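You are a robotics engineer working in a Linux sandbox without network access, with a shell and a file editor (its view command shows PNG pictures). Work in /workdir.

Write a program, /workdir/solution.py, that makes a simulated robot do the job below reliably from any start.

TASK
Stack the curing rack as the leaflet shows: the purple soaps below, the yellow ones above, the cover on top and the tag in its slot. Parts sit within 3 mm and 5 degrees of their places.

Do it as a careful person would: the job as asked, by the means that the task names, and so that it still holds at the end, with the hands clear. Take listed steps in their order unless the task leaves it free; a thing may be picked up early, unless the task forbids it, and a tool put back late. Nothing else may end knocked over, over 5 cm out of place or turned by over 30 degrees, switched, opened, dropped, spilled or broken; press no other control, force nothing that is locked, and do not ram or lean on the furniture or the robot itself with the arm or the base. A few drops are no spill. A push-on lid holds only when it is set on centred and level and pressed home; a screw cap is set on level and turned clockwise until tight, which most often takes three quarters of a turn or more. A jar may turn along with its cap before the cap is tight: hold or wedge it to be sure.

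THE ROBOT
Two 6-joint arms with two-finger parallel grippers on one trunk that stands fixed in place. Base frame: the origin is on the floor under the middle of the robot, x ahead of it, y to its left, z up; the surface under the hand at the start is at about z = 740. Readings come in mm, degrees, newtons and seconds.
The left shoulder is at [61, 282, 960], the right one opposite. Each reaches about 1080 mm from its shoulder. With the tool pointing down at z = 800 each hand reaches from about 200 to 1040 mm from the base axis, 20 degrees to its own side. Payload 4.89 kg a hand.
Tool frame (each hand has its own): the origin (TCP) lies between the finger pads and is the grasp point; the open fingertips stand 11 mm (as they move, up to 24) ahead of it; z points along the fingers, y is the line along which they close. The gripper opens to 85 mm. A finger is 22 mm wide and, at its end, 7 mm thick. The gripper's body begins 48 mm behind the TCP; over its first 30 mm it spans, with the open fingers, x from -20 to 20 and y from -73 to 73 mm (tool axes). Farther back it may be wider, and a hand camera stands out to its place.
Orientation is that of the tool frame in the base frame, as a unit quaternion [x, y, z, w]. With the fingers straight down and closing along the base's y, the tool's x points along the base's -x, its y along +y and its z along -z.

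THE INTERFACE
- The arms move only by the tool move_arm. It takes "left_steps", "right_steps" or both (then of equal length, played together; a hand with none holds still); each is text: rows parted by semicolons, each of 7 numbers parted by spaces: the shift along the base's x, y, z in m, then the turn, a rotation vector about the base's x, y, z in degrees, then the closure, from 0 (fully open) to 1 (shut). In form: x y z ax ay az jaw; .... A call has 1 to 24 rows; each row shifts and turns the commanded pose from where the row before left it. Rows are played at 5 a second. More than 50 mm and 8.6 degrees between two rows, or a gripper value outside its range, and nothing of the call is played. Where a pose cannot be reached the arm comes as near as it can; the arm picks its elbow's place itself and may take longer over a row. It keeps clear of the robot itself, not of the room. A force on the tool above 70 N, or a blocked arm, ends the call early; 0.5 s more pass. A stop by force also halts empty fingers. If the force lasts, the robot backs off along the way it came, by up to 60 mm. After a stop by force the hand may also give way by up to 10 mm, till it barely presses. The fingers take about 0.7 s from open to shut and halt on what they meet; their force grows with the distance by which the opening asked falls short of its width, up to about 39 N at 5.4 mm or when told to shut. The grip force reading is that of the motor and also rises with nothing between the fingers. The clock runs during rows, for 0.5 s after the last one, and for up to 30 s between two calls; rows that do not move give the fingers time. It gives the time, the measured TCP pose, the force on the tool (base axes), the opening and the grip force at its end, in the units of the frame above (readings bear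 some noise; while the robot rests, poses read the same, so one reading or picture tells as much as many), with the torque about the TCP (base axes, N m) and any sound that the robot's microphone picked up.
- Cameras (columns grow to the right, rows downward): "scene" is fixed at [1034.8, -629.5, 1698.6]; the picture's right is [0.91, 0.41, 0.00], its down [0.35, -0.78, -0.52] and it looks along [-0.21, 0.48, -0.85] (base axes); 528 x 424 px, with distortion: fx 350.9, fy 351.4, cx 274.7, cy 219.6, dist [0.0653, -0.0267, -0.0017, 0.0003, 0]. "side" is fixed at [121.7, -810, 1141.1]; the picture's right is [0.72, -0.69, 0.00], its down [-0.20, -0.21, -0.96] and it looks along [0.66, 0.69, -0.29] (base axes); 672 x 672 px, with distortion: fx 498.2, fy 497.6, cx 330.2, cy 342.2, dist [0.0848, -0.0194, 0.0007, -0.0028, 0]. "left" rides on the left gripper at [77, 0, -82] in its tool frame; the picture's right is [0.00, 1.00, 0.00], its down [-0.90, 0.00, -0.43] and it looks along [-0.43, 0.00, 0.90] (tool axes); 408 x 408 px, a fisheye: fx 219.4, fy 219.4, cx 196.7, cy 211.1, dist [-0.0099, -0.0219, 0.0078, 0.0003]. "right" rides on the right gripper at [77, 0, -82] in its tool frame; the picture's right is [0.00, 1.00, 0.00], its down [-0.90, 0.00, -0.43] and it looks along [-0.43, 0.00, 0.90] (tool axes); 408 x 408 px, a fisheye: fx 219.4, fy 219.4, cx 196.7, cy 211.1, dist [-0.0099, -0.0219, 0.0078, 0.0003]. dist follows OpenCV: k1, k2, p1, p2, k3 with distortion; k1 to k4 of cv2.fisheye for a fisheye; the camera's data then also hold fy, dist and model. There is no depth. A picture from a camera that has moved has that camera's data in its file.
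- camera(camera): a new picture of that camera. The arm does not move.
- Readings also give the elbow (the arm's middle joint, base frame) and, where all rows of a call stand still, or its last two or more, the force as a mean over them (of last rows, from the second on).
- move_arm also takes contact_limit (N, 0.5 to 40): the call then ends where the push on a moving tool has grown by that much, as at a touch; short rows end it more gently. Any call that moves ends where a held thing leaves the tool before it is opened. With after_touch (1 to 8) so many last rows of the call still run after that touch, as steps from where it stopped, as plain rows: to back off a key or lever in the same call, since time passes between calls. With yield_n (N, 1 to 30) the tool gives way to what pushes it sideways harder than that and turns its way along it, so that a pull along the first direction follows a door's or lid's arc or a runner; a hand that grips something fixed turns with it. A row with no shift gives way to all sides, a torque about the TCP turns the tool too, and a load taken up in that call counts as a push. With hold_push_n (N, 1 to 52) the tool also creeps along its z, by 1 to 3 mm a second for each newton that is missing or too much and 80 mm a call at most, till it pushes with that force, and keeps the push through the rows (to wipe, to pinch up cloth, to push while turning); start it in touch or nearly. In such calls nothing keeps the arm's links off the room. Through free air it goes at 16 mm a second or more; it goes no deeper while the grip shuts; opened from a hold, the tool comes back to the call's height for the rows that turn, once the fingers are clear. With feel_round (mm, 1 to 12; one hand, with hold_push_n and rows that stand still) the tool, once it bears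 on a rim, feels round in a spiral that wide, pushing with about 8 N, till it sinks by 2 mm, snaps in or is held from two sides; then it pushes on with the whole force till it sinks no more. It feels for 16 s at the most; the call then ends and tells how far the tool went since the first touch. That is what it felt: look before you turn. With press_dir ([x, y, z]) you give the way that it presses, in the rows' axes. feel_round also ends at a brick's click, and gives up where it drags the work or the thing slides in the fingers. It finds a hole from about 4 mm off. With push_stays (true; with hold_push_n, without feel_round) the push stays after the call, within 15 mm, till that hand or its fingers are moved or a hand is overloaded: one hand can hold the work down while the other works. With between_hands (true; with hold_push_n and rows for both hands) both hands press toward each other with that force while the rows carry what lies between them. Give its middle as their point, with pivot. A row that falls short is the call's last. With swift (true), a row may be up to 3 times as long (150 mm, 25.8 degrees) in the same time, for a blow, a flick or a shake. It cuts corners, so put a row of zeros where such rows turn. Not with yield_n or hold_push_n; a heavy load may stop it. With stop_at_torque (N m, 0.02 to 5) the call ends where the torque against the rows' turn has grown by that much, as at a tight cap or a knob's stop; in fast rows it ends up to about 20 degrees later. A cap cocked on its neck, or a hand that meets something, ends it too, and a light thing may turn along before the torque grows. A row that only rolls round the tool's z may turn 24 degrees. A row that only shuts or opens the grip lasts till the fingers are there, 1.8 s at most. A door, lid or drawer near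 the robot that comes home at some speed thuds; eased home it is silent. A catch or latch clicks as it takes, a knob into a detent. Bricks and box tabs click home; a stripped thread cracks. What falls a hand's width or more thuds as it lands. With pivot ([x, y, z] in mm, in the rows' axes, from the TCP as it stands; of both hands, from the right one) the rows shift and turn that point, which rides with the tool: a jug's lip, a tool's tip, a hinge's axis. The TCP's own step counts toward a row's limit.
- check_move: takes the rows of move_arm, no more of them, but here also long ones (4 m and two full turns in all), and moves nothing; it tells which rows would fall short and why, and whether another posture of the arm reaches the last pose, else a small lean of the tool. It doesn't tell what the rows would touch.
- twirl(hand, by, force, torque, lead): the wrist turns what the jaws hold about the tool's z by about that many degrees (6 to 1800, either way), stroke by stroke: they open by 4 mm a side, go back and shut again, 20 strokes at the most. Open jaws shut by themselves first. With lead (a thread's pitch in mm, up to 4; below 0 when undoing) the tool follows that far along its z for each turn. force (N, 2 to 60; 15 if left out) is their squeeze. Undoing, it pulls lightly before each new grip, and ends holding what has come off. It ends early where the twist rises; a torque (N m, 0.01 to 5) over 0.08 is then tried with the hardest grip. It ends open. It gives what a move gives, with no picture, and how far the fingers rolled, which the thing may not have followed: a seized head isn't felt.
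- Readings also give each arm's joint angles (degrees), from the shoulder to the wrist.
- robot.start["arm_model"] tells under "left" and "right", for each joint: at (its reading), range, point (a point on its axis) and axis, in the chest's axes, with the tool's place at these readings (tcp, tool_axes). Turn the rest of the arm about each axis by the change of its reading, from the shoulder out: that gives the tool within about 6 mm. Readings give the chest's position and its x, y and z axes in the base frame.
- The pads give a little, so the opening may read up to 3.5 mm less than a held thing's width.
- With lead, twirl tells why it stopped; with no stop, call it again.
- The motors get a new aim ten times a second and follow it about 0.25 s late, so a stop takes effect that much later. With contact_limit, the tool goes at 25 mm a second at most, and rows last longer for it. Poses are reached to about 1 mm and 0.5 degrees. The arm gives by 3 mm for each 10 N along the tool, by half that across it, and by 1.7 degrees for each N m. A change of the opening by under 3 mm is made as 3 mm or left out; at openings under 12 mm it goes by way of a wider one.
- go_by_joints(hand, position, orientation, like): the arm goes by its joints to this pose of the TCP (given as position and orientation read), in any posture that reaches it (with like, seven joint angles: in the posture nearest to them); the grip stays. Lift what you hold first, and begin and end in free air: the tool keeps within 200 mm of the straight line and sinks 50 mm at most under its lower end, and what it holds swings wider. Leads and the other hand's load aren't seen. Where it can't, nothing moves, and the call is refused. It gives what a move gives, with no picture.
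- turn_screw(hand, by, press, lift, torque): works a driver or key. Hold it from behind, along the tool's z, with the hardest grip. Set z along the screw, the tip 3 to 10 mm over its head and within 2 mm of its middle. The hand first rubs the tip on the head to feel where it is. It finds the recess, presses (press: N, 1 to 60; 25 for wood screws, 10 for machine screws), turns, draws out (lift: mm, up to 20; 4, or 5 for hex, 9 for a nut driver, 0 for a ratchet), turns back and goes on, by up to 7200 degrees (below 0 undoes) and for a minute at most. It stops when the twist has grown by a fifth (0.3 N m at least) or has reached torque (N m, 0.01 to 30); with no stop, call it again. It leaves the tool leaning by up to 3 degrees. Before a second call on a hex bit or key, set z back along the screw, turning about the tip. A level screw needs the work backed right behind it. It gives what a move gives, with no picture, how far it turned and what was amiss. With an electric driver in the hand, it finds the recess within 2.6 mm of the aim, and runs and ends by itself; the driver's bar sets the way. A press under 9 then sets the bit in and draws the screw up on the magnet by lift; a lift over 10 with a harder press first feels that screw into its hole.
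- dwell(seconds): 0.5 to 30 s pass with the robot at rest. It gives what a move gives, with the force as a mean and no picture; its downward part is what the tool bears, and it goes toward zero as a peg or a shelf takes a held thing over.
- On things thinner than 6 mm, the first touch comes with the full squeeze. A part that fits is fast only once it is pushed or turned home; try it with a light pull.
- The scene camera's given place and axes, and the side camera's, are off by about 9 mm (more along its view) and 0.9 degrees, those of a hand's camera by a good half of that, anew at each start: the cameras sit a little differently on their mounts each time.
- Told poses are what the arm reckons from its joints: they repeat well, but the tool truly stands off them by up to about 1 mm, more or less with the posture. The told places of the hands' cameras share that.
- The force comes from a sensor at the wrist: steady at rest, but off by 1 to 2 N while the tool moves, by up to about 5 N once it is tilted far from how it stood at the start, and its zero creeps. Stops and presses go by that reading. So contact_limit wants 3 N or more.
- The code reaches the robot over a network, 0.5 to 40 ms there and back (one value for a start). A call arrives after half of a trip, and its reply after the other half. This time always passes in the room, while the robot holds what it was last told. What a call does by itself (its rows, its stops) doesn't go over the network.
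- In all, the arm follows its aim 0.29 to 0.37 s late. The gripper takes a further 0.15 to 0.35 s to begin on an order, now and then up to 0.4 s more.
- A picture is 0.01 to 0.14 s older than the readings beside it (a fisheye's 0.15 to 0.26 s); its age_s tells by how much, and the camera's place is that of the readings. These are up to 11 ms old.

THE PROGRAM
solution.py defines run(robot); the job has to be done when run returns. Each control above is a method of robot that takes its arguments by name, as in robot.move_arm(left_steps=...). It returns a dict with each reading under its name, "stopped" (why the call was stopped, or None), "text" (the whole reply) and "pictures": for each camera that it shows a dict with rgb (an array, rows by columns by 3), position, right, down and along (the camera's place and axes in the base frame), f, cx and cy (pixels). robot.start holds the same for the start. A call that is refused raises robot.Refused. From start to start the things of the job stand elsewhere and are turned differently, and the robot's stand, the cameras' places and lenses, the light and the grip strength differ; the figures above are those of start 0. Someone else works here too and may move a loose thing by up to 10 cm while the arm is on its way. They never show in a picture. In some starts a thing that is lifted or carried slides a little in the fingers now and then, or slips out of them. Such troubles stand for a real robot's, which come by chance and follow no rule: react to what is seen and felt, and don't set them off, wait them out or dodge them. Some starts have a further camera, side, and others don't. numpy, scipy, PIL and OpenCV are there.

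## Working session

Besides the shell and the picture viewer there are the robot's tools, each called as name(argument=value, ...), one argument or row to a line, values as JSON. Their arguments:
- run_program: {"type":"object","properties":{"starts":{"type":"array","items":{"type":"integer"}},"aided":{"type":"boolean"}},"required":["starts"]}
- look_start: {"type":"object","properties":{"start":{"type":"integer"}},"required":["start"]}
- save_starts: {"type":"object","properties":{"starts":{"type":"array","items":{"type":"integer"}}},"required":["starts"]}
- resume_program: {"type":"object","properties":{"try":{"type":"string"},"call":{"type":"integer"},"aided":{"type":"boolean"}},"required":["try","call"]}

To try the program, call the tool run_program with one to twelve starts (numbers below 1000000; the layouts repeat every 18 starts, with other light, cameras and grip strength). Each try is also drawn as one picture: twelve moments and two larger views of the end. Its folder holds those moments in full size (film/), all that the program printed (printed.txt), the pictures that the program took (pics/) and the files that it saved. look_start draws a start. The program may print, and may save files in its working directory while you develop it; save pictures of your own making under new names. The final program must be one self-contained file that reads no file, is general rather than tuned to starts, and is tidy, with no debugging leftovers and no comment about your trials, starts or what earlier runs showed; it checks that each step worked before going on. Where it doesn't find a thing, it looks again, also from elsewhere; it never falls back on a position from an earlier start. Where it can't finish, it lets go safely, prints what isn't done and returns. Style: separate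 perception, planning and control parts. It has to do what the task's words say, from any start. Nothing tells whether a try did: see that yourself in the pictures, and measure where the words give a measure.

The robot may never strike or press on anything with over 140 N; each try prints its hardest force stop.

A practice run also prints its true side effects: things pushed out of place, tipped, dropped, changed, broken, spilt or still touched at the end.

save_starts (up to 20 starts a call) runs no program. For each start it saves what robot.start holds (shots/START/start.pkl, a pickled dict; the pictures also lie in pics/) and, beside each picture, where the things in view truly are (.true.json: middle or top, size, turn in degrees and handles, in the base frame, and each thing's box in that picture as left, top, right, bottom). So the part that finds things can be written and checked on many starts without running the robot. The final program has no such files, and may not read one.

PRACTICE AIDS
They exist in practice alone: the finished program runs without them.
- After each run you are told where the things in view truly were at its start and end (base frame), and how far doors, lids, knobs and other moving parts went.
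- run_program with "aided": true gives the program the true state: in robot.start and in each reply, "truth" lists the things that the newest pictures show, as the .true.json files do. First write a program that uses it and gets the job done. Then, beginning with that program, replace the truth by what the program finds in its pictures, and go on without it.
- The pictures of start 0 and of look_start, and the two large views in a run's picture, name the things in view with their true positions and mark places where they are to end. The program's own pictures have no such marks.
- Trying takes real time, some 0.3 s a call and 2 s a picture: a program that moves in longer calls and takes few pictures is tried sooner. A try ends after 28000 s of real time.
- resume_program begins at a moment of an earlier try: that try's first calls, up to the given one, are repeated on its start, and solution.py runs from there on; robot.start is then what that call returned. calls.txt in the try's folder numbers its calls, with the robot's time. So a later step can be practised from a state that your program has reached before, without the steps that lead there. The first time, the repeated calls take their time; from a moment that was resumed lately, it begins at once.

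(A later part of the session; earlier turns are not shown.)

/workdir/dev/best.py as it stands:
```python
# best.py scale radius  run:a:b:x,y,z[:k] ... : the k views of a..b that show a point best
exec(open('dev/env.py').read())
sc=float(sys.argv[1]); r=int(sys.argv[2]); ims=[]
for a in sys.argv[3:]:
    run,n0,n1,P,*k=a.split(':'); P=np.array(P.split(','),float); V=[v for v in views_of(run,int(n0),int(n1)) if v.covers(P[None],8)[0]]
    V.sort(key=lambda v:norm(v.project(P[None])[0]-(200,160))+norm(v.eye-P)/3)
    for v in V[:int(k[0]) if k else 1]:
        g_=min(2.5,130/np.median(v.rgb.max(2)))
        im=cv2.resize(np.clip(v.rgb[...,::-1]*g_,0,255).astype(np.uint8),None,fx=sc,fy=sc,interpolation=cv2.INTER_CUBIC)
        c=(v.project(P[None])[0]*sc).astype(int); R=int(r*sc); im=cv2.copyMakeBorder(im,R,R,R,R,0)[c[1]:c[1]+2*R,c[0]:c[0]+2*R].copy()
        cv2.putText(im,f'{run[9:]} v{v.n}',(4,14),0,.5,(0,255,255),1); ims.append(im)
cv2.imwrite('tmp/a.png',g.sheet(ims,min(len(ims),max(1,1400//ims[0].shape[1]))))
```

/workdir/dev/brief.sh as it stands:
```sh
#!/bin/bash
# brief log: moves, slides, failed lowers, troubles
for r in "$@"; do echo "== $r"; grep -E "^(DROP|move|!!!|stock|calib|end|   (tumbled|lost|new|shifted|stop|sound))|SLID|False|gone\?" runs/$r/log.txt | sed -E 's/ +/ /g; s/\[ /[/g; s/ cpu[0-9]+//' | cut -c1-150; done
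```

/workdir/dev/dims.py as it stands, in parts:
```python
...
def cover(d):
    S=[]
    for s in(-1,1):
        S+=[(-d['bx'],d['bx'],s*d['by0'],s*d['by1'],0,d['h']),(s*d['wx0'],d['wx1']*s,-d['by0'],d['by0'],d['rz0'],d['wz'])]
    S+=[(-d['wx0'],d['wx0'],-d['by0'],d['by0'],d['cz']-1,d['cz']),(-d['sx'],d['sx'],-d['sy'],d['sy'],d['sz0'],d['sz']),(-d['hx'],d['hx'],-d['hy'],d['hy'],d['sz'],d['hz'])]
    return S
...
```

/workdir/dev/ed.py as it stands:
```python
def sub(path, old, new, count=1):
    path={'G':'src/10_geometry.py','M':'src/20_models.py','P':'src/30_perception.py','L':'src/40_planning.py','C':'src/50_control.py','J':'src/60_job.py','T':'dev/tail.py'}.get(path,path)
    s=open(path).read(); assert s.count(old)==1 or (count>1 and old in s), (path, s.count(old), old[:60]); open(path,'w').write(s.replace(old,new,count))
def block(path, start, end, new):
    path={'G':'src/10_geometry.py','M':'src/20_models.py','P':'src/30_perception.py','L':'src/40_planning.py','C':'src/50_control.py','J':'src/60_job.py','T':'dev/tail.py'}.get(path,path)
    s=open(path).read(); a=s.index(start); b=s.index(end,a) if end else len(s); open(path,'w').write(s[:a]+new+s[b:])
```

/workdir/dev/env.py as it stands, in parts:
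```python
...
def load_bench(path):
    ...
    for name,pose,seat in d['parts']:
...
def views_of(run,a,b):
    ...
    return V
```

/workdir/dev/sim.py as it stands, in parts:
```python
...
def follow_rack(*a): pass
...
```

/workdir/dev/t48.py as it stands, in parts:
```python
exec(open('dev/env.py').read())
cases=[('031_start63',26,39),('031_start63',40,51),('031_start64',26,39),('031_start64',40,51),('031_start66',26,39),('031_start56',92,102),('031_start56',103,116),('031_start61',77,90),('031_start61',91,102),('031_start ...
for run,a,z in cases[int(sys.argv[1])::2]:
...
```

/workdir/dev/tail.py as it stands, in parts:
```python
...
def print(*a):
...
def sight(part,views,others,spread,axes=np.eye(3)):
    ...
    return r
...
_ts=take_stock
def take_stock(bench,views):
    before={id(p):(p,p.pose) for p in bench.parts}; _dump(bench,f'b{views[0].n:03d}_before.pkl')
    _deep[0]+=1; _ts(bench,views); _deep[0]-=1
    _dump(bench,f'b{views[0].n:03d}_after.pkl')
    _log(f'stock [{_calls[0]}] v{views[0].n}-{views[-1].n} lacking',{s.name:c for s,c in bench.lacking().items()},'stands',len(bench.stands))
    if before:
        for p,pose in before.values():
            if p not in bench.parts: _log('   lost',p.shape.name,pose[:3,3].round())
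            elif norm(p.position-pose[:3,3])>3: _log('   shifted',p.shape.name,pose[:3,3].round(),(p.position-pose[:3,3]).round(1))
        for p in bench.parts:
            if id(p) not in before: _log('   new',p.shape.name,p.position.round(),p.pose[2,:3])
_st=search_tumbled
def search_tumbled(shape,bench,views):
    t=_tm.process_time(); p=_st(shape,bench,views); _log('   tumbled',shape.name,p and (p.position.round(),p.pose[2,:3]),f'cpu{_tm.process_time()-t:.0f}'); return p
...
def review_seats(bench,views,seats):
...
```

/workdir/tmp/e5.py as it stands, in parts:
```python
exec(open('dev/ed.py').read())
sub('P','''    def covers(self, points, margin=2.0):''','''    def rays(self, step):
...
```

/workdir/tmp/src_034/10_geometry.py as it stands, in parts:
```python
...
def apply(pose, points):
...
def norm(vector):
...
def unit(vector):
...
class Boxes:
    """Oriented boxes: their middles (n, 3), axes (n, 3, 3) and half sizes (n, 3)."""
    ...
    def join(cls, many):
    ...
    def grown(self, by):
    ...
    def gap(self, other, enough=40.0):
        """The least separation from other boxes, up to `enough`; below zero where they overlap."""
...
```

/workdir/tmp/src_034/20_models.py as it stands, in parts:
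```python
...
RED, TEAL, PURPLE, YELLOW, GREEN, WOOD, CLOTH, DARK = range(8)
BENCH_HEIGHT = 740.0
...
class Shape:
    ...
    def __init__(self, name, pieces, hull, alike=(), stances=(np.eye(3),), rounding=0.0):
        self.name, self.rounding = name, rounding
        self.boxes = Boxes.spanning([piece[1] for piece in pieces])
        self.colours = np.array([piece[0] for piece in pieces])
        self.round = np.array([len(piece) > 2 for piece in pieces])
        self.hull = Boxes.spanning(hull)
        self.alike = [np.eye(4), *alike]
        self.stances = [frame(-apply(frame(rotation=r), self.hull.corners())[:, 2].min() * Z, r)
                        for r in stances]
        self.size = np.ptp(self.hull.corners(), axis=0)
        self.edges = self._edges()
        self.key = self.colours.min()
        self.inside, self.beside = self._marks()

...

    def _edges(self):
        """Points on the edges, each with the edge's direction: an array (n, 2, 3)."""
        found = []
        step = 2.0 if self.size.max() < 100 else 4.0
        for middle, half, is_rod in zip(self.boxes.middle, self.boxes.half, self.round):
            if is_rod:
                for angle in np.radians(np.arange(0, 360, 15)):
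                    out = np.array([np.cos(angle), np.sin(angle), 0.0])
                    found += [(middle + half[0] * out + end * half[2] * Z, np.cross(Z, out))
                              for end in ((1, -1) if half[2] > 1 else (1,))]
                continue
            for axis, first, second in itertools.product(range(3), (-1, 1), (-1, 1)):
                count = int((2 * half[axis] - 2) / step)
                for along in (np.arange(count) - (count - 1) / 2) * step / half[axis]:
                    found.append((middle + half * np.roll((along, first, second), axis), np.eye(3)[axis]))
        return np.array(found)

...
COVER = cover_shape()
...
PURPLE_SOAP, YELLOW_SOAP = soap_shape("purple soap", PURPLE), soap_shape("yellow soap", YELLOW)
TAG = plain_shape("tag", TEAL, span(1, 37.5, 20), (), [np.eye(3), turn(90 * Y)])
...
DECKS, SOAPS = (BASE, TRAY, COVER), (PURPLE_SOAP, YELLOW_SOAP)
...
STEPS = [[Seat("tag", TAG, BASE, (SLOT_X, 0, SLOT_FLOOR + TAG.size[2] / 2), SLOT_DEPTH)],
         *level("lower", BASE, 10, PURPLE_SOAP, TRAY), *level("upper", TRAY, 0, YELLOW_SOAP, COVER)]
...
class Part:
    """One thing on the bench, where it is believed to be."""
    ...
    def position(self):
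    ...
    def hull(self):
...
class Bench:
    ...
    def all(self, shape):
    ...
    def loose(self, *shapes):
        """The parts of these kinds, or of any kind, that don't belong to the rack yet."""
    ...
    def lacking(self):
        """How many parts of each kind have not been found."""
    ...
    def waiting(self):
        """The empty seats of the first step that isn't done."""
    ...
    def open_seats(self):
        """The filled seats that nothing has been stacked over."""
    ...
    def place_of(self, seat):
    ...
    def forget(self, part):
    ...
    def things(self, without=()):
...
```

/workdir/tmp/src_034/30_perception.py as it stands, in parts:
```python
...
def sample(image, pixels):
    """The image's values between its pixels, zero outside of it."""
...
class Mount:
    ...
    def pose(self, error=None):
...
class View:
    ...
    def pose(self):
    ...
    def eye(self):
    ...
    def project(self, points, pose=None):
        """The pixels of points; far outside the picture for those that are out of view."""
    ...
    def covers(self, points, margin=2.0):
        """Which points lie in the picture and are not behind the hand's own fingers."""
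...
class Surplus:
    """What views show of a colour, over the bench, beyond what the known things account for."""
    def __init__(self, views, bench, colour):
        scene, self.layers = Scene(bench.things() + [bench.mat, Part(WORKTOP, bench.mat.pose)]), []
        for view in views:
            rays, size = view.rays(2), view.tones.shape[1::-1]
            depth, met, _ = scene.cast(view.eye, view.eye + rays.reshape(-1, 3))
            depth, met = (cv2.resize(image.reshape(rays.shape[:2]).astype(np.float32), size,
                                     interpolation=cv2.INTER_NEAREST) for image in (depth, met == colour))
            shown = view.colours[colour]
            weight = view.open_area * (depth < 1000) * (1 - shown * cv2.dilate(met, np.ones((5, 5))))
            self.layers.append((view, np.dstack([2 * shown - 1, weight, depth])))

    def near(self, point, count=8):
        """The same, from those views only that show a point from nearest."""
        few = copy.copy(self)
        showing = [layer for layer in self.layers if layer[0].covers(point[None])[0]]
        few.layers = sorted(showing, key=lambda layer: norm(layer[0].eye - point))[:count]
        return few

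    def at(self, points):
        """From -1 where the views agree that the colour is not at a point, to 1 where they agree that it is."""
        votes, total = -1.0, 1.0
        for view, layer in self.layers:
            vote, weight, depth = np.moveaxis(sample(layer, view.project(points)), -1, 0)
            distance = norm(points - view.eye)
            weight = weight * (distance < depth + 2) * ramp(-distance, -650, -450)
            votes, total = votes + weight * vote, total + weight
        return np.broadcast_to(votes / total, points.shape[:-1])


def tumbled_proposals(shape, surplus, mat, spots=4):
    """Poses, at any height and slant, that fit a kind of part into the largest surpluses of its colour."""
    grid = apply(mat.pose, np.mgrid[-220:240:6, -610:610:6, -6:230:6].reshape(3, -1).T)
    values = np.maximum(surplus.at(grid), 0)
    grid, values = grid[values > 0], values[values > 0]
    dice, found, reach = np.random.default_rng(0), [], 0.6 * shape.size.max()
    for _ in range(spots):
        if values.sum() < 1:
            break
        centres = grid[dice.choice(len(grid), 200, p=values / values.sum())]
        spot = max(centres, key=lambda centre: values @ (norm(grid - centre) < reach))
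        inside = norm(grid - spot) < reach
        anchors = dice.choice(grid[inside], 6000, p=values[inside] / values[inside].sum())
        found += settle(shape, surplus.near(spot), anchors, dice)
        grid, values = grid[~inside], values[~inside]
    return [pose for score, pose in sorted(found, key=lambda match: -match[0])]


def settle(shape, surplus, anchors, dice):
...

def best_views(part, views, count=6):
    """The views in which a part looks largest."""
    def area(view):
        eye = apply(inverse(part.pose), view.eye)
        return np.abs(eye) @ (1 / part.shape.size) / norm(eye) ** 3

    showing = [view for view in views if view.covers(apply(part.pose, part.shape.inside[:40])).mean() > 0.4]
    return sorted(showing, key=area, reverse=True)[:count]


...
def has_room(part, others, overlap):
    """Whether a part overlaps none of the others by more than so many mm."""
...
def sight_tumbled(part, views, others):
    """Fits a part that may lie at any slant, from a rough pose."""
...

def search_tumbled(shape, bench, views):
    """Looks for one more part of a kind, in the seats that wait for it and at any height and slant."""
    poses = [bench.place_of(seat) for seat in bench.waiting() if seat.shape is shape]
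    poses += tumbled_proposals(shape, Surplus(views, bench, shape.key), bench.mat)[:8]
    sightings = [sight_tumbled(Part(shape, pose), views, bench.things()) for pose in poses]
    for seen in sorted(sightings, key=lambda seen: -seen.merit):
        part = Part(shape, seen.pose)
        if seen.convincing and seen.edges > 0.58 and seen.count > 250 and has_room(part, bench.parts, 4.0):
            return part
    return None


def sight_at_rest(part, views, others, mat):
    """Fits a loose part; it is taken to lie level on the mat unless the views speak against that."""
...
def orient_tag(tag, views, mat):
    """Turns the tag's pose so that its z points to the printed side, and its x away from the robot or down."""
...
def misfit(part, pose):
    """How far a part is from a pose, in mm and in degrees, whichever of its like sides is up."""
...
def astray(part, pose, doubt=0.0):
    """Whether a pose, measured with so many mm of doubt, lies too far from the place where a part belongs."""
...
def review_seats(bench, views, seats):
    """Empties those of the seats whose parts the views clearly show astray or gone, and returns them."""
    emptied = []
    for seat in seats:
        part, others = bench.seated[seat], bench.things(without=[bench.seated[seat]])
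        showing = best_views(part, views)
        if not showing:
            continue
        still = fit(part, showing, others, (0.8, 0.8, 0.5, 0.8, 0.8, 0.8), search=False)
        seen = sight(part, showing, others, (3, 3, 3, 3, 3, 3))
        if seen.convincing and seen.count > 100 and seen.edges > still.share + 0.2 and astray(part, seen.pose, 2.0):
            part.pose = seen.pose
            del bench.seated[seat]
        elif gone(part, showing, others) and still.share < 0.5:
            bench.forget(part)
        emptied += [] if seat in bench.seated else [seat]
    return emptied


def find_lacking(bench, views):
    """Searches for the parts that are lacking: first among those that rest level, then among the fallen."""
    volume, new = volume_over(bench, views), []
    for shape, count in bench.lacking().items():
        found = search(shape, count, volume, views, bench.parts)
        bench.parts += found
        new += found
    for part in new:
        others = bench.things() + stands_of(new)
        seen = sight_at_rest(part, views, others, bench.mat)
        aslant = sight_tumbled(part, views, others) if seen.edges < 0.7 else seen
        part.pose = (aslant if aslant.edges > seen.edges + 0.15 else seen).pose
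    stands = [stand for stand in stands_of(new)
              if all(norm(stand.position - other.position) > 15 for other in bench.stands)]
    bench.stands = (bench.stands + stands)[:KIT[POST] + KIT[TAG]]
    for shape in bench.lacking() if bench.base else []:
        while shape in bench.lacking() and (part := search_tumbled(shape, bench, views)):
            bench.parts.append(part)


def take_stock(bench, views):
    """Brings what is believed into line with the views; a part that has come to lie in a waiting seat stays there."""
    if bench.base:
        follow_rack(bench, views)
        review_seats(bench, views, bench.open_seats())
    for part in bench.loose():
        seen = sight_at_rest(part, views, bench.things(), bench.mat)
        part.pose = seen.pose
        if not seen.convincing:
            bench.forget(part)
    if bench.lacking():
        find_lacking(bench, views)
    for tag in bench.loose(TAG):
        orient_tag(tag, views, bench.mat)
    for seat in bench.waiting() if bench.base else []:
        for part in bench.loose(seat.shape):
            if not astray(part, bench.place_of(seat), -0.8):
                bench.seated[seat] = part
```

```bash
cd /workdir && dev/brief.sh 034_start63 | grep -v "calib\|gone\|^move\|SLID" | head -50; dev/brief.sh 034_start64 | grep -v "calib\|gone\|^move\|SLID" | head -48;  dev/brief.sh 034_start66 | grep -v "calib\|gone\|^move\|SLID" | head -56
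```

```text
== 034_start63
stock [59] v0-23 lacking {} stands 9
 lower [0. 0. 0.] False at [0.82 -0.52 13.28] [-0.6 -0.3 1.4] w 2.0
DROP purple soap from [787. 259. 791.] row 2 of 10
!!! [124] Trouble: the purple soap slipped out of the fingers.
stock [157] v37-50 lacking {} stands 9
 new purple soap [792. 257. 762.] [-0. 1. -0.]
DROP purple soap from [759. 401. 790.] row 8 of 28
!!! [265] Trouble: the purple soap slipped out of the fingers.
stock [295] v72-83 lacking {} stands 9
 new purple soap [759. 398. 761.] [0.03 1. 0.03]
DROP post from [715. -177. 887.] row 4 of 26
!!! [386] Trouble: the post slipped out of the fingers.
stock [420] v104-117 lacking {} stands 9
 new post [714. -175. 795.] [-0. -0. 1.]
DROP tray from [929. 226. 879.] row 13 of 32
!!! [485] Trouble: the tray slipped out of the fingers.
 tumbled tray (array([905., 215., 767.]), array([-0. , 0.14, 0.99]))
 tumbled post (array([844., 69., 788.]), array([0.05, -1. , -0. ]))
stock [514] v133-144 lacking {} stands 9
 lost post [894. 90. 818.]
 shifted purple soap [839. -4. 800.] [0.1 -6.2 2.5]
 new tray [905. 215. 767.] [-0. 0.14 0.99]
 new post [844. 69. 788.] [0.05 -1. -0. ]
DROP purple soap from [839. -3. 913.] row 7 of 10
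!!! [527] Trouble: the purple soap slipped out of the fingers.
 tumbled purple soap None
stock [559] v147-160 lacking {'purple soap': 1} stands 9
 shifted post [844. 69. 788.] [0.7 5.7 -29.2]
 tumbled purple soap None
stock [588] v161-160 lacking {'purple soap': 1} stands 9
!!! [606] Trouble: no purple soap can be brought to its place.
 tumbled purple soap None
stock [639] v176-189 lacking {'purple soap': 1} stands 9
 tumbled purple soap None
stock [668] v190-189 lacking {'purple soap': 1} stands 9
!!! [668] Trouble: no purple soap can be brought to its place.
 tumbled purple soap None
stock [701] v202-215 lacking {'purple soap': 1} stands 9
 tumbled purple soap None
stock [730] v216-215 lacking {'purple soap': 1} stands 9
!!! [730] Trouble: no purple soap can be brought to its place.
 tumbled purple soap None
stock [763] v228-241 lacking {'purple soap': 1} stands 9
 tumbled purple soap None
stock [792] v242-241 lacking {'purple soap': 1} stands 9
!!! [792] Trouble: no purple soap can be brought to its place.
!!! [794] Not done: purple soap 3, lower post 1, tray, yellow soap 1, yellow soap 2, yellow soap 3, yellow soap 4, upper post 1, upper post 2, upper p
end 794 2613
== 034_start64
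stock [58] v0-23 lacking {} stands 9
DROP purple soap from [949. 105. 877.] row 7 of 84
 sound [132] heard: thud
!!! [133] Trouble: the purple soap slipped out of the fingers.
stock [168] v39-52 lacking {} stands 9
 new purple soap [948. 106. 762.] [0. 1. 0.]
DROP post from [694. 135. 846.] row 3 of 13
!!! [298] Trouble: the post slipped out of the fingers.
stock [326] v81-92 lacking {} stands 9
 new post [705. 137. 795.] [-0. 0. 1.]
DROP post from [681. 185. 863.] row 3 of 24
 sound [358] heard: thud, thud
 sound [359] heard: thud
!!! [359] Trouble: the post slipped out of the fingers.
 tumbled post (array([756., 191., 777.]), array([0.22, 0.8 , -0.55]))
 tumbled post None
stock [391] v100-113 lacking {'post': 1} stands 9
 lost post [751. 153. 817.]
 new post [756. 191. 777.] [0.22 0.8 -0.55]
 tumbled post None
stock [420] v114-113 lacking {'post': 1} stands 9
DROP yellow soap from [768. -145. 938.] row 11 of 27
 sound [527] heard: thud
!!! [528] Trouble: the yellow soap slipped out of the fingers.
 tumbled yellow soap None
 tumbled post None
stock [563] v151-164 lacking {'yellow soap': 1, 'post': 1} stands 9
 tumbled yellow soap None
 tumbled post None
stock [592] v165-164 lacking {'yellow soap': 1, 'post': 1} stands 9
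!!! [643] Trouble: the right hand was stopped: stopped in row 11 (right hand): the force on the tool changed by as much as was asked; the commanded po
 tumbled post None
stock [678] v189-202 lacking {'post': 1} stands 9
 new yellow soap [798. -160. 762.] [-0. 1. -0.]
 tumbled post None
stock [707] v203-202 lacking {'post': 1} stands 9
DROP yellow soap from [796. -162. 852.] row 13 of 70
 sound [757] heard: thud
!!! [758] Trouble: the yellow soap slipped out of the fingers.
 tumbled post None
stock [793] v225-238 lacking {'post': 1} stands 9
 new yellow soap [798. -160. 762.] [-0. 1. -0.]
 tumbled post None
stock [822] v239-238 lacking {'post': 1} stands 9
DROP post from [682. -169. 859.] row 6 of 20
 sound [872] heard: thud
!!! [873] Trouble: the post slipped out of the fingers.
== 034_start66
stock [58] v0-23 lacking {} stands 9
DROP purple soap from [780. 333. 858.] row 6 of 74
 sound [163] heard: thud
!!! [164] Trouble: the purple soap slipped out of the fingers.
stock [198] v48-61 lacking {} stands 9
 new purple soap [764. 327. 760.] [0.01 1. -0.05]
DROP post from [748. -169. 930.] row 10 of 13
 sound [269] heard: thud
!!! [270] Trouble: the post slipped out of the fingers.
stock [299] v77-88 lacking {} stands 9
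 shifted base [804. -51. 749.] [-2.3 -2.7 -0.1]
 shifted purple soap [804. -75. 800.] [-2.8 -2.7 -0.1]
 shifted purple soap [804. -27. 800.] [-1.8 -2.7 -0.1]
 lost post [751. 68. 818.]
 shifted purple soap [803. -123. 800.] [-3.8 -2.7 -0.1]
 new post [703. -203. 759.] [-1. -0. -0.]
 new post [712. 91. 759.] [-1. 0. 0.]
DROP post from [730. -176. 908.] row 7 of 13
!!! [331] Trouble: the post slipped out of the fingers.
 tumbled post (array([792., -172., 793.]), array([0.06, -1. , -0. ]))
stock [365] v96-109 lacking {} stands 9
 new post [792. -172. 793.] [0.06 -1. -0. ]
DROP tray from [909. 327. 804.] row 3 of 38
!!! [449] Trouble: the tray slipped out of the fingers.
stock [478] v130-141 lacking {} stands 9
 new tray [905. 327. 749.] [-0. 0. 1.]
 stop [499] stopped in row 8 (left hand): the held thing left the tool; the commanded pose is now the measured one
!!! [499] Trouble: the tray slipped out of the fingers.
stock [534] v147-160 lacking {} stands 9
 new tray [904. 327. 749.] [-0. -0. 1.]
DROP yellow soap from [665. -442. 997.] row 17 of 88
 sound [597] heard: thud
!!! [598] Trouble: the yellow soap slipped out of the fingers.
stock [630] v176-187 lacking {} stands 9
 new yellow soap [657. -438. 762.] [-0. 1. -0.]
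DROP yellow soap from [657. -439. 933.] row 9 of 82
 sound [666] heard: thud
!!! [667] Trouble: the yellow soap slipped out of the fingers.
 tumbled yellow soap None
stock [701] v195-208 lacking {'yellow soap': 1} stands 9
 tumbled yellow soap None
stock [730] v209-208 lacking {'yellow soap': 1} stands 9
!!! [752] Trouble: no yellow soap can be brought to its place.
 tumbled yellow soap None
stock [785] v226-239 lacking {'yellow soap': 1} stands 9
 tumbled yellow soap None
stock [814] v240-239 lacking {'yellow soap': 1} stands 9
!!! [814] Trouble: no yellow soap can be brought to its place.
 tumbled yellow soap None
stock [847] v252-265 lacking {'yellow soap': 1} stands 9
 tumbled yellow soap None
stock [876] v266-265 lacking {'yellow soap': 1} stands 9
!!! [876] Trouble: no yellow soap can be brought to its place.
 tumbled yellow soap None
stock [909] v278-291 lacking {'yellow soap': 1} stands 9
```

```bash
cd /workdir && python3 dev/best.py 3 57 034_start64:151:175:790,-150,780:8 034_start63:147:171:840,-45,810:8
```

```text
(no output)
```

View /workdir/tmp/a.png

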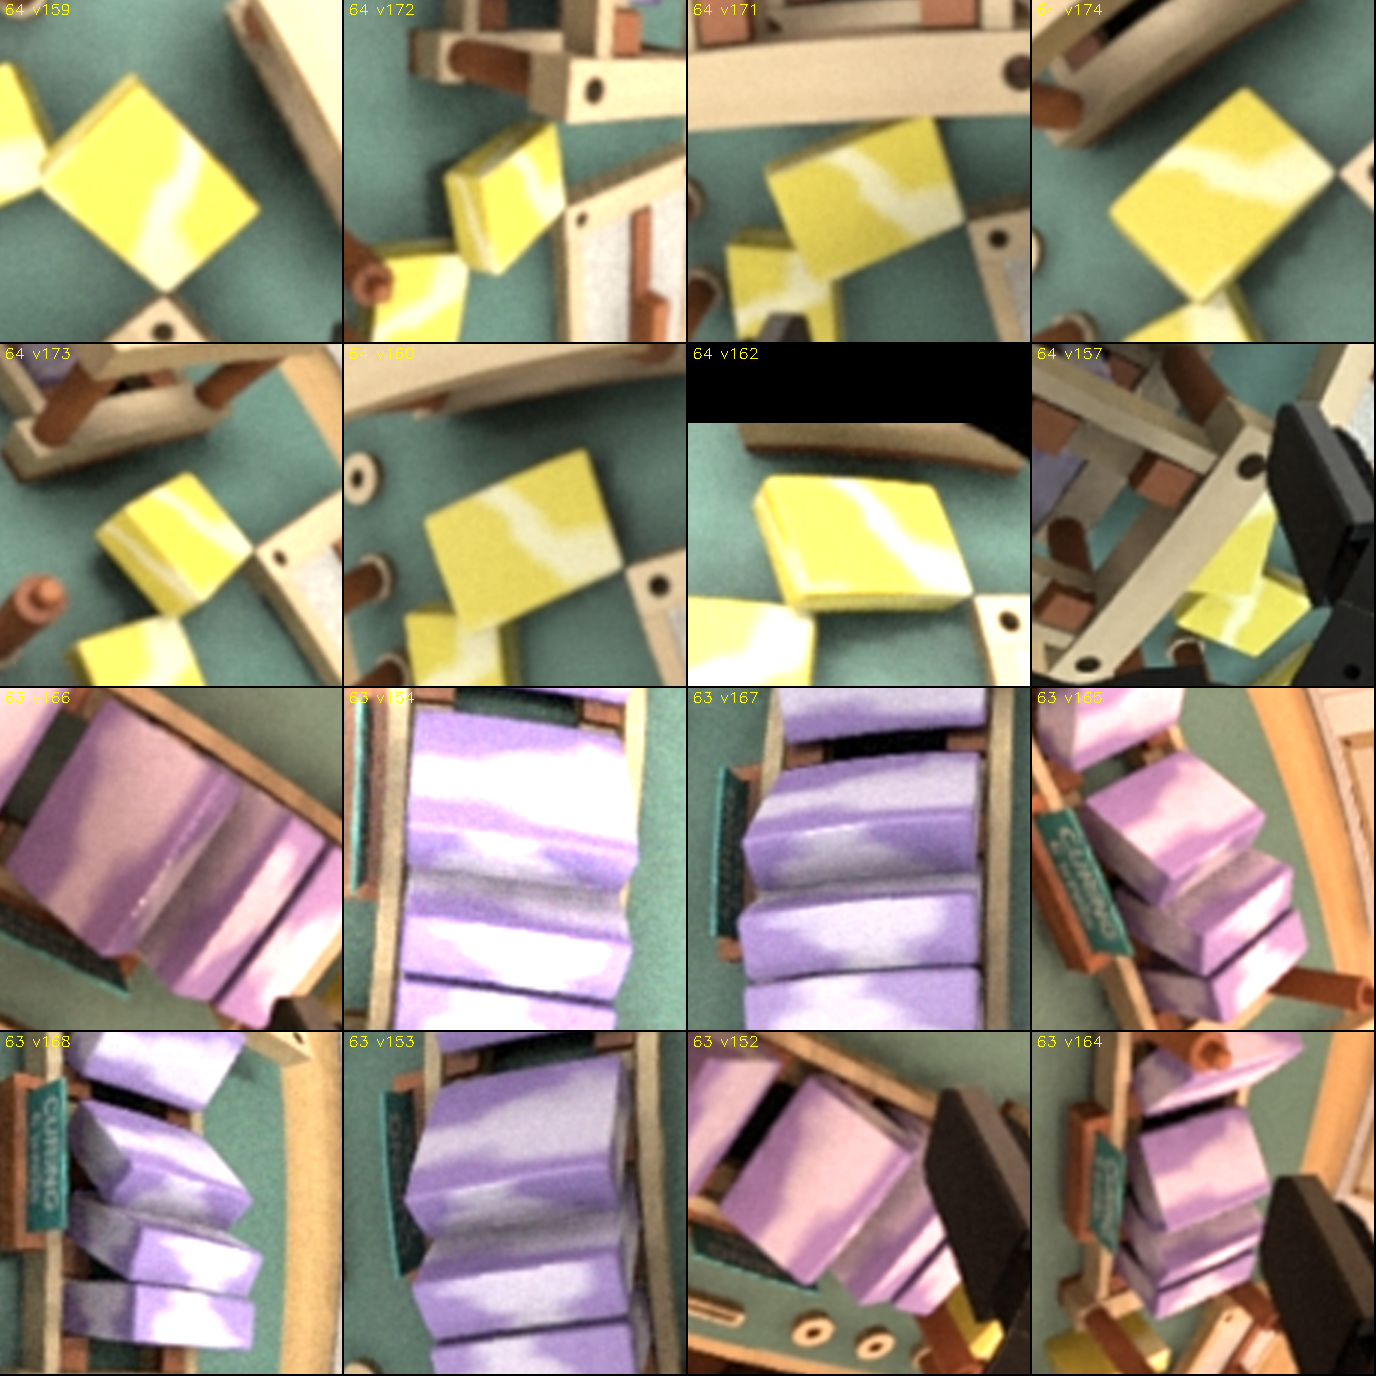

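```bash
cd /workdir && cat > dev/t51.py <<'E'
exec(open('dev/env.py').read())
run,a,z='034_start64',151,164
b=load_bench(f'runs/{run}/b{a:03d}_after.pkl'); V=views_of(run,a,z); shape=YELLOW_SOAP
S=Surplus(V,b,shape.key); P=tumbled_proposals(shape,S,b.mat)
for p in P[:10]:
    s=sight_tumbled(Part(shape,p),V,b.things()); q=Part(shape,s.pose)
    print(p[:3,3].round(),p[2,:3],'->',s.pose[:3,3].round(),s.pose[2,:3],f'e{s.edges:.2f} c{s.colour:.2f} n{s.count}',round(q.hull().gap(Boxes.join(o.hull() for o in b.parts),20),1))
print([(p.shape.name,p.position.round()) for p in b.loose(*SOAPS,COVER)])
E
python3 dev/t51.py
```

```text
[ 792. -157.  774.] [ 0.13 -0.59  0.8 ] -> [ 790. -160.  776.] [ 0.05 -0.63  0.77] e0.22 c0.68 n1015 1.8
[ 790. -151.  778.] [ 0.05  0.01 -1.  ] -> [ 787. -147.  775.] [ 0.04 -0.07 -1.  ] e0.23 c0.70 n816 20
[ 792. -156.  774.] [ 0.09 -0.55  0.83] -> [ 789. -158.  775.] [ 0.04 -0.54  0.84] e0.21 c0.77 n914 0.7
[ 791. -151.  778.] [ 0.02 -0.04 -1.  ] -> [ 786. -148.  774.] [ 0.   -0.06 -1.  ] e0.22 c0.70 n817 20
[ 791. -158.  774.] [-0.08 -0.89  0.44] -> [ 791. -163.  776.] [-0.07 -0.91  0.41] e0.35 c0.79 n909 -7.0
[ 787. -155.  779.] [-0.23  0.73 -0.64] -> [ 791. -163.  779.] [-0.17  0.77 -0.61] e0.24 c0.75 n957 -2.0
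[ 788. -159.  779.] [-0.24  0.45 -0.86] -> [ 787. -159.  780.] [-0.27  0.42 -0.87] e0.20 c0.62 n1028 6.3
[ 787. -158.  781.] [-0.18  0.67 -0.72] -> [ 790. -162.  784.] [-0.09  0.71 -0.69] e0.27 c0.76 n1013 5.9
[ 775. -169.  788.] [-0.97  0.23  0.03] -> [ 770. -168.  788.] [-0.98  0.21 -0.03] e0.19 c0.71 n868 -8.1
[ 780. -169.  788.] [-0.94 -0.23  0.25] -> [ 779. -168.  789.] [-0.94 -0.24  0.24] e0.16 c0.66 n929 6.5
[('cover', array([ 928., -295.,  749.])), ('yellow soap', array([ 769., -376.,  762.])), ('yellow soap', array([ 667., -343.,  761.])), ('yellow soap', array([ 735., -232.,  762.]))]
```

```bash
cd /workdir && python3 - <<'E'
exec(open('dev/ed.py').read())
block('M','        self.inside, self.beside = self._marks()','    def _edges(self):','''        self.inside, self.beside, self.skin = self._marks()
        self.normals = unit(np.stack([self._outside(self.skin + 0.01 * axis) - self._outside(self.skin)
                                      for axis in (X, Y, Z)], 1))

    def _outside(self, points):
        """How far points lie outside the pieces of the part's tell-tale colour."""
        boxes, rods = self.boxes[self.colours == self.key], self.round[self.colours == self.key]
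        offsets = np.abs(points[:, None] - boxes.middle)
        offsets[:, rods, 0] = norm(offsets[:, rods, :2])
        return (offsets - boxes.half).max(2).min(1)

    def _marks(self):
        """Points just inside the pieces of the tell-tale colour, points just beside them, and points on them."""
        corners = self.boxes[self.colours == self.key].grown(9).corners()
        points = np.random.default_rng(0).uniform(corners.min(0), corners.max(0), (20000, 3))
        outside = self._outside(points)
        return [points[(outside > low) & (outside < high)][:count]
                for low, high, count in ((-6, -0.5, 200), (3.5, 9, 200), (-0.5, 0.5, 400))]

''')
block('P','''            shown = view.colours[colour]
''','def best_views(','''            shown = view.colours[colour]
            weight = view.open_area * (depth < 1000) * (1 - shown * cv2.dilate(met, np.ones((5, 5))))
            vote = shown - (1 - shown) * (0.5 + 0.5 * view.colours[GREEN])
            self.layers.append((view, np.dstack([vote * weight, weight, depth])))

    def near(self, point, count=8):
        """The same, from those views only that show a point from nearest."""
        few = copy.copy(self)
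        showing = [layer for layer in self.layers if layer[0].covers(point[None])[0]]
        few.layers = sorted(showing, key=lambda layer: norm(layer[0].eye - point))[:count]
        return few

    def _votes(self, points):
        """For each view: its vote on the colour at the points, that vote's weight, and the ways to its eye."""
        for view, layer in self.layers:
            vote, weight, depth = np.moveaxis(sample(layer, view.project(points)), -1, 0)
            ways = view.eye - points
            shown = norm(ways) < np.minimum(depth + 2, 600)
            yield shown * vote, shown * weight, ways

    def at(self, points):
        """Above zero where several views agree that the colour is at a point."""
        votes, total = np.full(len(points), -1.0), 1.0
        for vote, weight, _ in self._votes(points):
            votes, total = votes + vote - 0.5 * (weight - vote), total + weight
        return votes / total

    def covered(self, points, normals):
        """The votes of all the pixels that a surface would cover."""
        return sum((vote * np.maximum((ways * normals).sum(-1), 0) / norm(ways) ** 3).mean(-1)
                   for vote, _, ways in self._votes(points))


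def tumbled_proposals(shape, surplus, mat, spots=3):
    """Poses, at any height and slant, that fit a kind of part into the largest surpluses of its colour."""
    grid = apply(mat.pose, np.mgrid[-220:240:6, -610:610:6, -6:230:6].reshape(3, -1).T)
    values = surplus.at(grid)
    grid, values = grid[values > 0], values[values > 0]
    dice, found, reach = np.random.default_rng(0), [], 0.6 * shape.size.max()
    for _ in range(spots):
        if values.sum() < 1:
            break
        centres = grid[dice.choice(len(grid), 200, p=values / values.sum())]
        spot = max(centres, key=lambda centre: values @ (norm(grid - centre) < reach))
        inside = norm(grid - spot) < reach
        anchors = dice.choice(grid[inside], 6000, p=values[inside] / values[inside].sum())
        found += settle(shape, surplus.near(spot), anchors, dice)
        grid, values = grid[~inside], values[~inside]
    return [pose for score, pose in sorted(found, key=lambda match: -match[0])]


def settle(shape, surplus, anchors, dice):
    """The best few unlike poses, as (score, pose), from a random search that begins at points of the part."""
    def scores(positions, turns, marks):
        points, normals = (array[:marks] @ np.swapaxes(turns, -1, -2) for array in (shape.skin, shape.normals))
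        return surplus.covered(positions[..., None, :] + points, normals)

    turns = Rotation.from_quat(dice.normal(size=(len(anchors), 4)) * ((0.3, 0.3, 1, 1) if shape in DECKS else 1))
    positions, turns = anchors - turns.apply(dice.choice(shape.inside, len(anchors))), turns.as_matrix()
    marks = 80
    for count, width in ((120, 8.0), (60, 6.0), (30, 4.0), (20, 3.0), (16, 2.0), (12, 1.5), (12, 1.0)):
        best, marks = np.argsort(-scores(positions, turns, marks))[:count], 9600 // count
        steps = width * dice.normal(size=(count, 30, 6)) * (np.arange(30) > 0)[:, None]
        spins = Rotation.from_rotvec(steps[..., 3:].reshape(-1, 3) * 2.5 / shape.size.max()).as_matrix()
        positions, turns = positions[best, None] + steps[..., :3], spins.reshape(count, 30, 3, 3) @ turns[best, None]
        best = np.arange(count), scores(positions, turns, marks).argmax(1)
        positions, turns = positions[best], turns[best]
    kept = []
    for score, pose in sorted(zip(scores(positions, turns, marks), map(frame, positions, turns)), key=lambda m: -m[0]):
        if all(max(misfit(Part(shape, pose), other)) > 8 for _, other in kept):
            kept.append((score, pose))
    return kept[:4]


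''')
s=open('dev/t48.py').read()
s=s.replace("cases=[","cases=[('034_start64',151,164),('034_start64',165,175),('034_start63',147,160),('034_start63',161,172),").replace("('031_start64',26,39),('031_start64',40,51),('031_start66',26,39),","").replace("('031_start61',77,90),('031_start61',91,102),","").replace("P[:6]]","P[:8]]")
open('dev/t48.py','w').write(s)
E
(timeout 570 python3 dev/t48.py 0 > tmp/o1.txt 2>&1 & timeout 570 python3 dev/t48.py 1 > tmp/o2.txt 2>&1; wait); cat tmp/o1.txt tmp/o2.txt
```

```text
start64 151 yellow soap 1 12 t 1 8 5
     [ 790. -162.  776.] [ 0.37 -0.93 -0.01] e0.81 c0.80 n894 True from 3/11
     [ 790. -162.  776.] [ 0.37 -0.93  0.01] e0.81 c0.80 n895 True from 7/25
start64 151 post 1 0 t 2 2 0
start63 147 purple soap 1 12 t 2 11 6
     [840. -24. 800.] [-0.   -0.78 -0.62] e0.76 c0.93 n778 True from 8/14
     [840. -24. 800.] [-0.   -0.78 -0.62] e0.75 c0.93 n778 True from 4/11
start63 26 tag 1 4 t 2 4 3
     [797. -27. 782.] [ 1.   -0.03  0.03] e0.78 c0.95 n832 True from 2/12
     [797. -27. 783.] [ 1.    0.03 -0.03] e0.78 c0.95 n832 True from 2/10
start56 92 purple soap 1 12 t 1 7 6
     [628. 435. 799.] [-0.   -0.79 -0.61] e0.74 c0.94 n883 True from 1/7
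     [628. 435. 799.] [-0.01 -0.79 -0.61] e0.74 c0.94 n882 True from 6/12
start50 78 purple soap 1 12 t 1 10 6
     [744.  82. 825.] [ 0.   -1.    0.05] e0.51 c0.81 n853 True from 10/16
     [744.  82. 825.] [-0.01 -1.    0.05] e0.50 c0.81 n887 True from 8/18
start58 106 tray 1 4 t 1 3 8
     [616.   4. 737.] [0.13 0.12 0.98] e0.21 c0.40 n2838 False from 2/0
     [615. -94. 722.] [0.17 0.28 0.94] e0.19 c0.17 n2990 False from 6/1
start58 106 post 1 10 t 1 4 4
     [655. -34. 756.] [0.57 0.82 0.09] e0.71 c0.93 n426 True from 3/2
     [656. -35. 760.] [1.   0.01 0.06] e0.64 c0.92 n421 True from 5/3
start53 108 tray 1 12 t 1 9 13
     [795.  90. 773.] [-0.36 -0.    0.93] e0.83 c0.92 n4419 True from 1/3
     [796.  91. 769.] [-0.23  0.01  0.97] e0.46 c0.78 n4630 True from 1/1
start53 108 post 3 4 t 1 5 2
     [639. 193. 796.] [ 0.21 -0.01 -0.98] e0.80 c0.92 n387 True from 1/4
     [ 865. -265.  782.] [-0.1 -1.  -0. ] e0.71 c0.96 n784 True from 1/1
     [ 679. -136.  772.] [ 0.89  0.24 -0.38] e0.73 c0.90 n620 True from 4/6
     [ 679. -136.  772.] [ 0.87  0.31 -0.38] e0.72 c0.91 n618 True from 2/2
start64 165 yellow soap 1 12 t 2 7 5
     [ 790. -162.  776.] [-0.38 -0.92 -0.03] e0.78 c0.76 n1217 True from 1/11
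     [ 790. -162.  776.] [-0.38 -0.92 -0.03] e0.78 c0.76 n1216 True from 4/13
start64 165 post 1 0 t 1 3 0
start63 161 purple soap 1 12 t 2 10 6
     [839. -24. 800.] [ 0.01 -0.77 -0.64] e0.77 c0.94 n857 True from 4/17
     [839. -24. 800.] [ 0.01 -0.76 -0.65] e0.77 c0.95 n856 True from 5/6
start63 40 tag 1 4 t 2 3 2
     [796. -28. 781.] [-1.   -0.    0.02] e0.70 c0.94 n849 True from 2/5
     [796. -29. 781.] [-1.    0.02 -0.04] e0.70 c0.90 n939 True from 2/4
start56 103 purple soap 1 12 t 1 9 5
     [628. 435. 799.] [ 0.02 -0.79 -0.62] e0.74 c0.91 n776 True from 10/16
     [625. 433. 788.] [-0.   -0.96 -0.28] e0.66 c0.87 n559 True from 2/13
start50 92 purple soap 1 12 t 1 9 6
     [746.  98. 811.] [ 0.01 -0.   -1.  ] e0.80 c0.85 n1231 True from 2/6
     [746.  98. 811.] [0.01 0.   1.  ] e0.80 c0.85 n1231 True from 2/7
start58 135 tray 1 4 t 2 3 4
     [548.   2. 753.] [0.11 0.09 0.99] e0.28 c0.22 n3152 False from 4/1
     [549.   6. 765.] [0.44 0.12 0.89] e0.20 c0.29 n2668 False from 3/1
start53 122 tray 1 12 t 1 9 14
     [809. 108. 742.] [ 0.65 -0.    0.76] e0.25 c0.44 n4311 False from 2/0
     [829. 131. 742.] [0.66 0.   0.75] e0.22 c0.32 n4887 False from 2/0
start53 122 post 3 3 t 1 6 2
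     [639. 193. 797.] [-0.01  0.22 -0.98] e0.89 c0.92 n683 True from 1/2
     [ 864. -265.  782.] [0.72 0.7  0.01] e0.76 c0.94 n870 True from 1/1
     [ 679. -135.  771.] [ 0.59  0.71 -0.38] e0.74 c0.95 n820 True from 0/3
```

```bash
cd /workdir && python3 - <<'E'
exec(open('dev/ed.py').read())
sub('P','''        return surplus.covered(positions[..., None, :] + points, normals)
''','''        points = points + positions[..., None, :]
        return surplus.covered(points, normals) - (points[..., 2].min(-1) < BENCH_HEIGHT - 4)
''')
sub('P','''dice.choice(grid[inside], 6000, p=''','''dice.choice(grid[inside], 24000 if shape in DECKS else 6000, p=''')
block('P','def search_tumbled(','    sightings = [sight_tumbled(','''def search_tumbled(shape, bench, views):
    """Looks for one more part of a kind, at any height and slant."""
    poses = tumbled_proposals(shape, Surplus(views, bench, shape.key), bench.mat)[:8]
''')
block('P','def find_lacking(','    volume, new =','''def find_in_seats(bench, views):
    """Looks whether parts that are lacking have come to lie in the seats that wait for them."""
    for seat in bench.waiting():
        part = Part(seat.shape, bench.place_of(seat))
        if seat.shape in bench.lacking() and has_room(part, bench.loose(), 3.0):
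            seen = sight(part, best_views(part, views), bench.things(), (1, 1, 1, 1, 1, 1))
            if seen.convincing and seen.count > 250 and not astray(part, seen.pose, -0.8):
                bench.parts.append(part)
                bench.seated[seat] = part


def find_lacking(bench, views):
    """Searches for the parts that are lacking: first among those that rest level, then among the fallen."""
''')
block('P','def take_stock(',None,'''def take_stock(bench, views):
    """Brings what is believed into line with the views, and searches for the parts that are lacking."""
    if bench.base:
        follow_rack(bench, views)
        review_seats(bench, views, bench.open_seats())
    for part in bench.loose():
        seen = sight_at_rest(part, views, bench.things(), bench.mat)
        part.pose = seen.pose
        if not seen.convincing:
            bench.forget(part)
    if bench.base:
        find_in_seats(bench, views)
    if bench.lacking():
        find_lacking(bench, views)
    for tag in bench.loose(TAG):
        orient_tag(tag, views, bench.mat)


''')
E
cat > dev/t52.py <<'E'
# whole take_stock offline, from the belief before it
exec(open('dev/env.py').read())
for spec in sys.argv[1:]:
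    run,a,z=spec.split(':'); a,z=int(a),int(z); b=load_bench(f'runs/{run}/b{a:03d}_before.pkl'); V=views_of(run,a,z); old=list(b.parts); s0=set(b.seated); t=time.time()
    take_stock(b,V)
    print(spec,f'{time.time()-t:.0f}s','lack',{s.name:c for s,c in b.lacking().items()},'seats+',[s.name for s in set(b.seated)-s0],'-',[s.name for s in s0-set(b.seated)],*[f'\n    {p.shape.name} {p.position.round()} {p.pose[2,:3]}' for p in b.parts if p not in old],flush=True)
E
(timeout 570 python3 dev/t52.py 034_start50:26:39 034_start56:19:32 034_start61:26:39 031_start64:26:39 031_start66:26:39 031_start63:26:39 031_start61:26:39 031_start61:77:90 > tmp/o1.txt 2>&1 & timeout 570 python3 dev/t52.py 031_start53:108:121 031_start53:122:133 034_start63:133:144 034_start63:147:160 031_start56:92:102 031_start58:106:119 > tmp/o2.txt 2>&1; wait); cat tmp/o1.txt tmp/o2.txt
```

```text
034_start50:26:39 10s lack {} seats+ ['tag'] - [] 
    tag [701. -16. 785.] [ 0. -0.  1.]
034_start56:19:32 19s lack {'tag': 1} seats+ [] - []
034_start61:26:39 11s lack {} seats+ ['tag'] - [] 
    tag [693.  35. 785.] [ 0. -0.  1.]
031_start64:26:39 23s lack {'tag': 1} seats+ [] - []
031_start66:26:39 21s lack {'tag': 1} seats+ [] - []
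031_start63:26:39 28s lack {} seats+ [] - [] 
    tag [797. -27. 782.] [-1.    0.03  0.03]
031_start61:26:39 14s lack {} seats+ [] - [] 
    tag [683.  34. 769.] [ 0. -0.  1.]
031_start61:77:90 11s lack {} seats+ ['purple soap 2'] - [] 
    purple soap [758.  11. 800.] [ 0. -0.  1.]
031_start53:108:121 102s lack {} seats+ [] - ['lower post 1', 'lower post 4', 'lower post 2'] 
    post [878. 182. 759.] [-1. -0.  0.] 
    tray [795.  90. 773.] [-0.36 -0.    0.93] 
    post [639. 193. 796.] [ 0.16 -0.14 -0.98] 
    post [ 865. -265.  782.] [-0.1 -1.  -0. ] 
    post [ 679. -136.  772.] [ 0.8   0.47 -0.38]
031_start53:122:133 78s lack {'post': 1} seats+ [] - [] 
    tray [795.  90. 773.] [-0.36  0.    0.93] 
    post [639. 193. 797.] [-0.08  0.2  -0.98] 
    post [ 679. -135.  771.] [ 0.48  0.79 -0.38]
034_start63:133:144 55s lack {'post': 1} seats+ [] - ['lower post 1', 'purple soap 3'] 
    tray [905. 215. 767.] [-0.01  0.14  0.99]
034_start63:147:160 25s lack {'purple soap': 1} seats+ [] - []
031_start56:92:102 23s lack {'purple soap': 1} seats+ [] - []
031_start58:106:119 40s lack {'tray': 1} seats+ [] - [] 
    post [655. -35. 756.] [0.48 0.87 0.13]
```

```bash
cd /workdir && cat > dev/t53.py <<'E'
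# scores of EMPTY seats
exec(open('dev/env.py').read())
for run in sorted(glob.glob('runs/030_*')+glob.glob('runs/029_*'))[int(sys.argv[1])::2]:
    run=run[5:]; b=load_bench(sorted(glob.glob(f'runs/{run}/p[0-9]*.pkl'))[0]); V=views_of(run,0,12); out=[]
    for seat in (STEPS[0][0],STEPS[1][1],STEPS[2][0],STEPS[2][3]):
        p=Part(seat.shape,b.place_of(seat)); s=sight(p,best_views(p,V),b.things(),(1,)*6); out.append(f'e{s.edges:.2f} c{s.colour:.2f} n{s.count}')
    print(run,' | '.join(out),flush=True)
E
(timeout 570 python3 dev/t53.py 0 > tmp/o1.txt 2>&1 & timeout 570 python3 dev/t53.py 1 > tmp/o2.txt 2>&1; wait); cat tmp/o1.txt tmp/o2.txt
```

```text
029_start36 e0.29 c0.00 n606 | e0.16 c0.00 n1223 | e0.15 c0.01 n682 | e0.17 c0.01 n842
029_start50 e0.25 c0.00 n610 | e0.16 c0.00 n960 | e0.22 c0.00 n761 | e0.16 c-0.01 n779
029_start52 e0.16 c0.00 n612 | e0.15 c0.00 n1052 | e0.12 c-0.01 n679 | e0.19 c0.02 n851
029_start55 e0.28 c0.00 n632 | e0.12 c0.00 n1100 | e0.15 c-0.00 n654 | e0.13 c-0.01 n829
029_start62 e0.31 c0.00 n595 | e0.20 c0.00 n952 | e0.18 c0.01 n683 | e0.19 c0.00 n780
030_start58 e0.30 c0.00 n654 | e0.13 c0.00 n1007 | e0.15 c0.05 n684 | e0.14 c-0.02 n797
030_start61 e0.34 c0.00 n590 | e0.25 c0.00 n1121 | e0.15 c0.00 n688 | e0.17 c0.03 n770
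030_start64 e0.20 c0.00 n607 | e0.19 c0.00 n1088 | e0.11 c-0.04 n792 | e0.22 c0.01 n852
030_start66 e0.31 c0.00 n620 | e0.15 c0.00 n1199 | e0.10 c-0.01 n683 | e0.18 c0.01 n771
029_start41 e0.25 c0.00 n613 | e0.14 c0.00 n1206 | e0.20 c0.00 n600 | e0.12 c0.00 n846
029_start51 e0.35 c0.00 n628 | e0.12 c0.00 n1091 | e0.16 c-0.03 n680 | e0.14 c-0.01 n841
029_start53 e0.38 c0.00 n624 | e0.26 c0.00 n1064 | e0.11 c0.01 n761 | e0.15 c0.01 n751
029_start57 e0.24 c0.00 n655 | e0.17 c0.00 n1096 | e0.15 c-0.00 n559 | e0.14 c-0.01 n803
030_start56 e0.23 c0.00 n593 | e0.17 c0.00 n1071 | e0.11 c0.02 n742 | e0.15 c0.09 n683
030_start60 e0.29 c0.00 n613 | e0.21 c0.00 n1204 | e0.16 c0.01 n746 | e0.20 c0.01 n836
030_start63 e0.29 c0.00 n648 | e0.14 c0.00 n1161 | e0.08 c0.00 n620 | e0.21 c0.01 n793
030_start65 e0.33 c0.00 n603 | e0.14 c0.00 n1230 | e0.10 c-0.00 n616 | e0.12 c0.01 n845
030_start67 e0.25 c0.00 n626 | e0.17 c0.00 n1109 | e0.14 c0.00 n683 | e0.15 c0.02 n835
```

```bash
cd /workdir && python3 - <<'E'
exec(open('dev/ed.py').read())
sub('P',"seen.count > 250 and has_room(part, bench.parts, 4.0):","seen.count > 250 and has_room(part, bench.all(shape), 11.0):")
sub('P','''        if seen.convincing and seen.count > 100 and seen.edges > still.share + 0.2''','''        if seen.edges < 0.5 and part.shape is not TAG:
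            leaning = sight_tumbled(part, showing, others)
            seen = leaning if leaning.edges > 0.65 else seen
        if seen.convincing and seen.count > 100 and seen.edges > still.share + 0.2''')
E
cat > dev/t54.py <<'E'
# replay all reviews of good runs: false alarms?
exec(open('dev/env.py').read())
_st=sight_tumbled; N=[0,0]
def sight_tumbled(p,v,o):
    s=_st(p,v,o); N[0]+=1; N[1]=max(N[1],s.edges); return s
for run in sorted(glob.glob('runs/030_*')+glob.glob('runs/029_*'))[int(sys.argv[1])::2]:
    out=[]
    for f in sorted(glob.glob(run+'/r[0-9]*.pkl')):
        a=int(f[-7:-4]); b=load_bench(f); V=views_of(run[5:],a,a+(11 if glob.glob(f'{run}/b{a:03d}_before.pkl') else 1))
        if V and b.seated: out+=[(a,s.name) for s in review_seats(b,V,b.open_seats())]
    print(run,out,N,flush=True); N[:]=0,0
E
(timeout 575 python3 dev/t54.py 0 > tmp/o1.txt 2>&1 & timeout 575 python3 dev/t54.py 1 > tmp/o2.txt 2>&1; wait); cat tmp/o1.txt tmp/o2.txt
```

```text
runs/029_start36 [] [0, 0]
runs/029_start50 [] [0, 0]
runs/029_start52 [] [0, 0]
runs/029_start55 [] [0, 0]
runs/029_start62 [] [0, 0]
runs/030_start58 [] [0, 0]
runs/030_start61 [] [0, 0]
runs/030_start64 [] [0, 0]
runs/030_start66 [] [0, 0]
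runs/029_start41 [] [0, 0]
runs/029_start51 [] [0, 0]
runs/029_start53 [] [0, 0]
runs/029_start57 [] [0, 0]
runs/030_start56 [] [0, 0]
runs/030_start60 [] [0, 0]
runs/030_start63 [] [0, 0]
runs/030_start65 [] [0, 0]
runs/030_start67 [] [0, 0]
```

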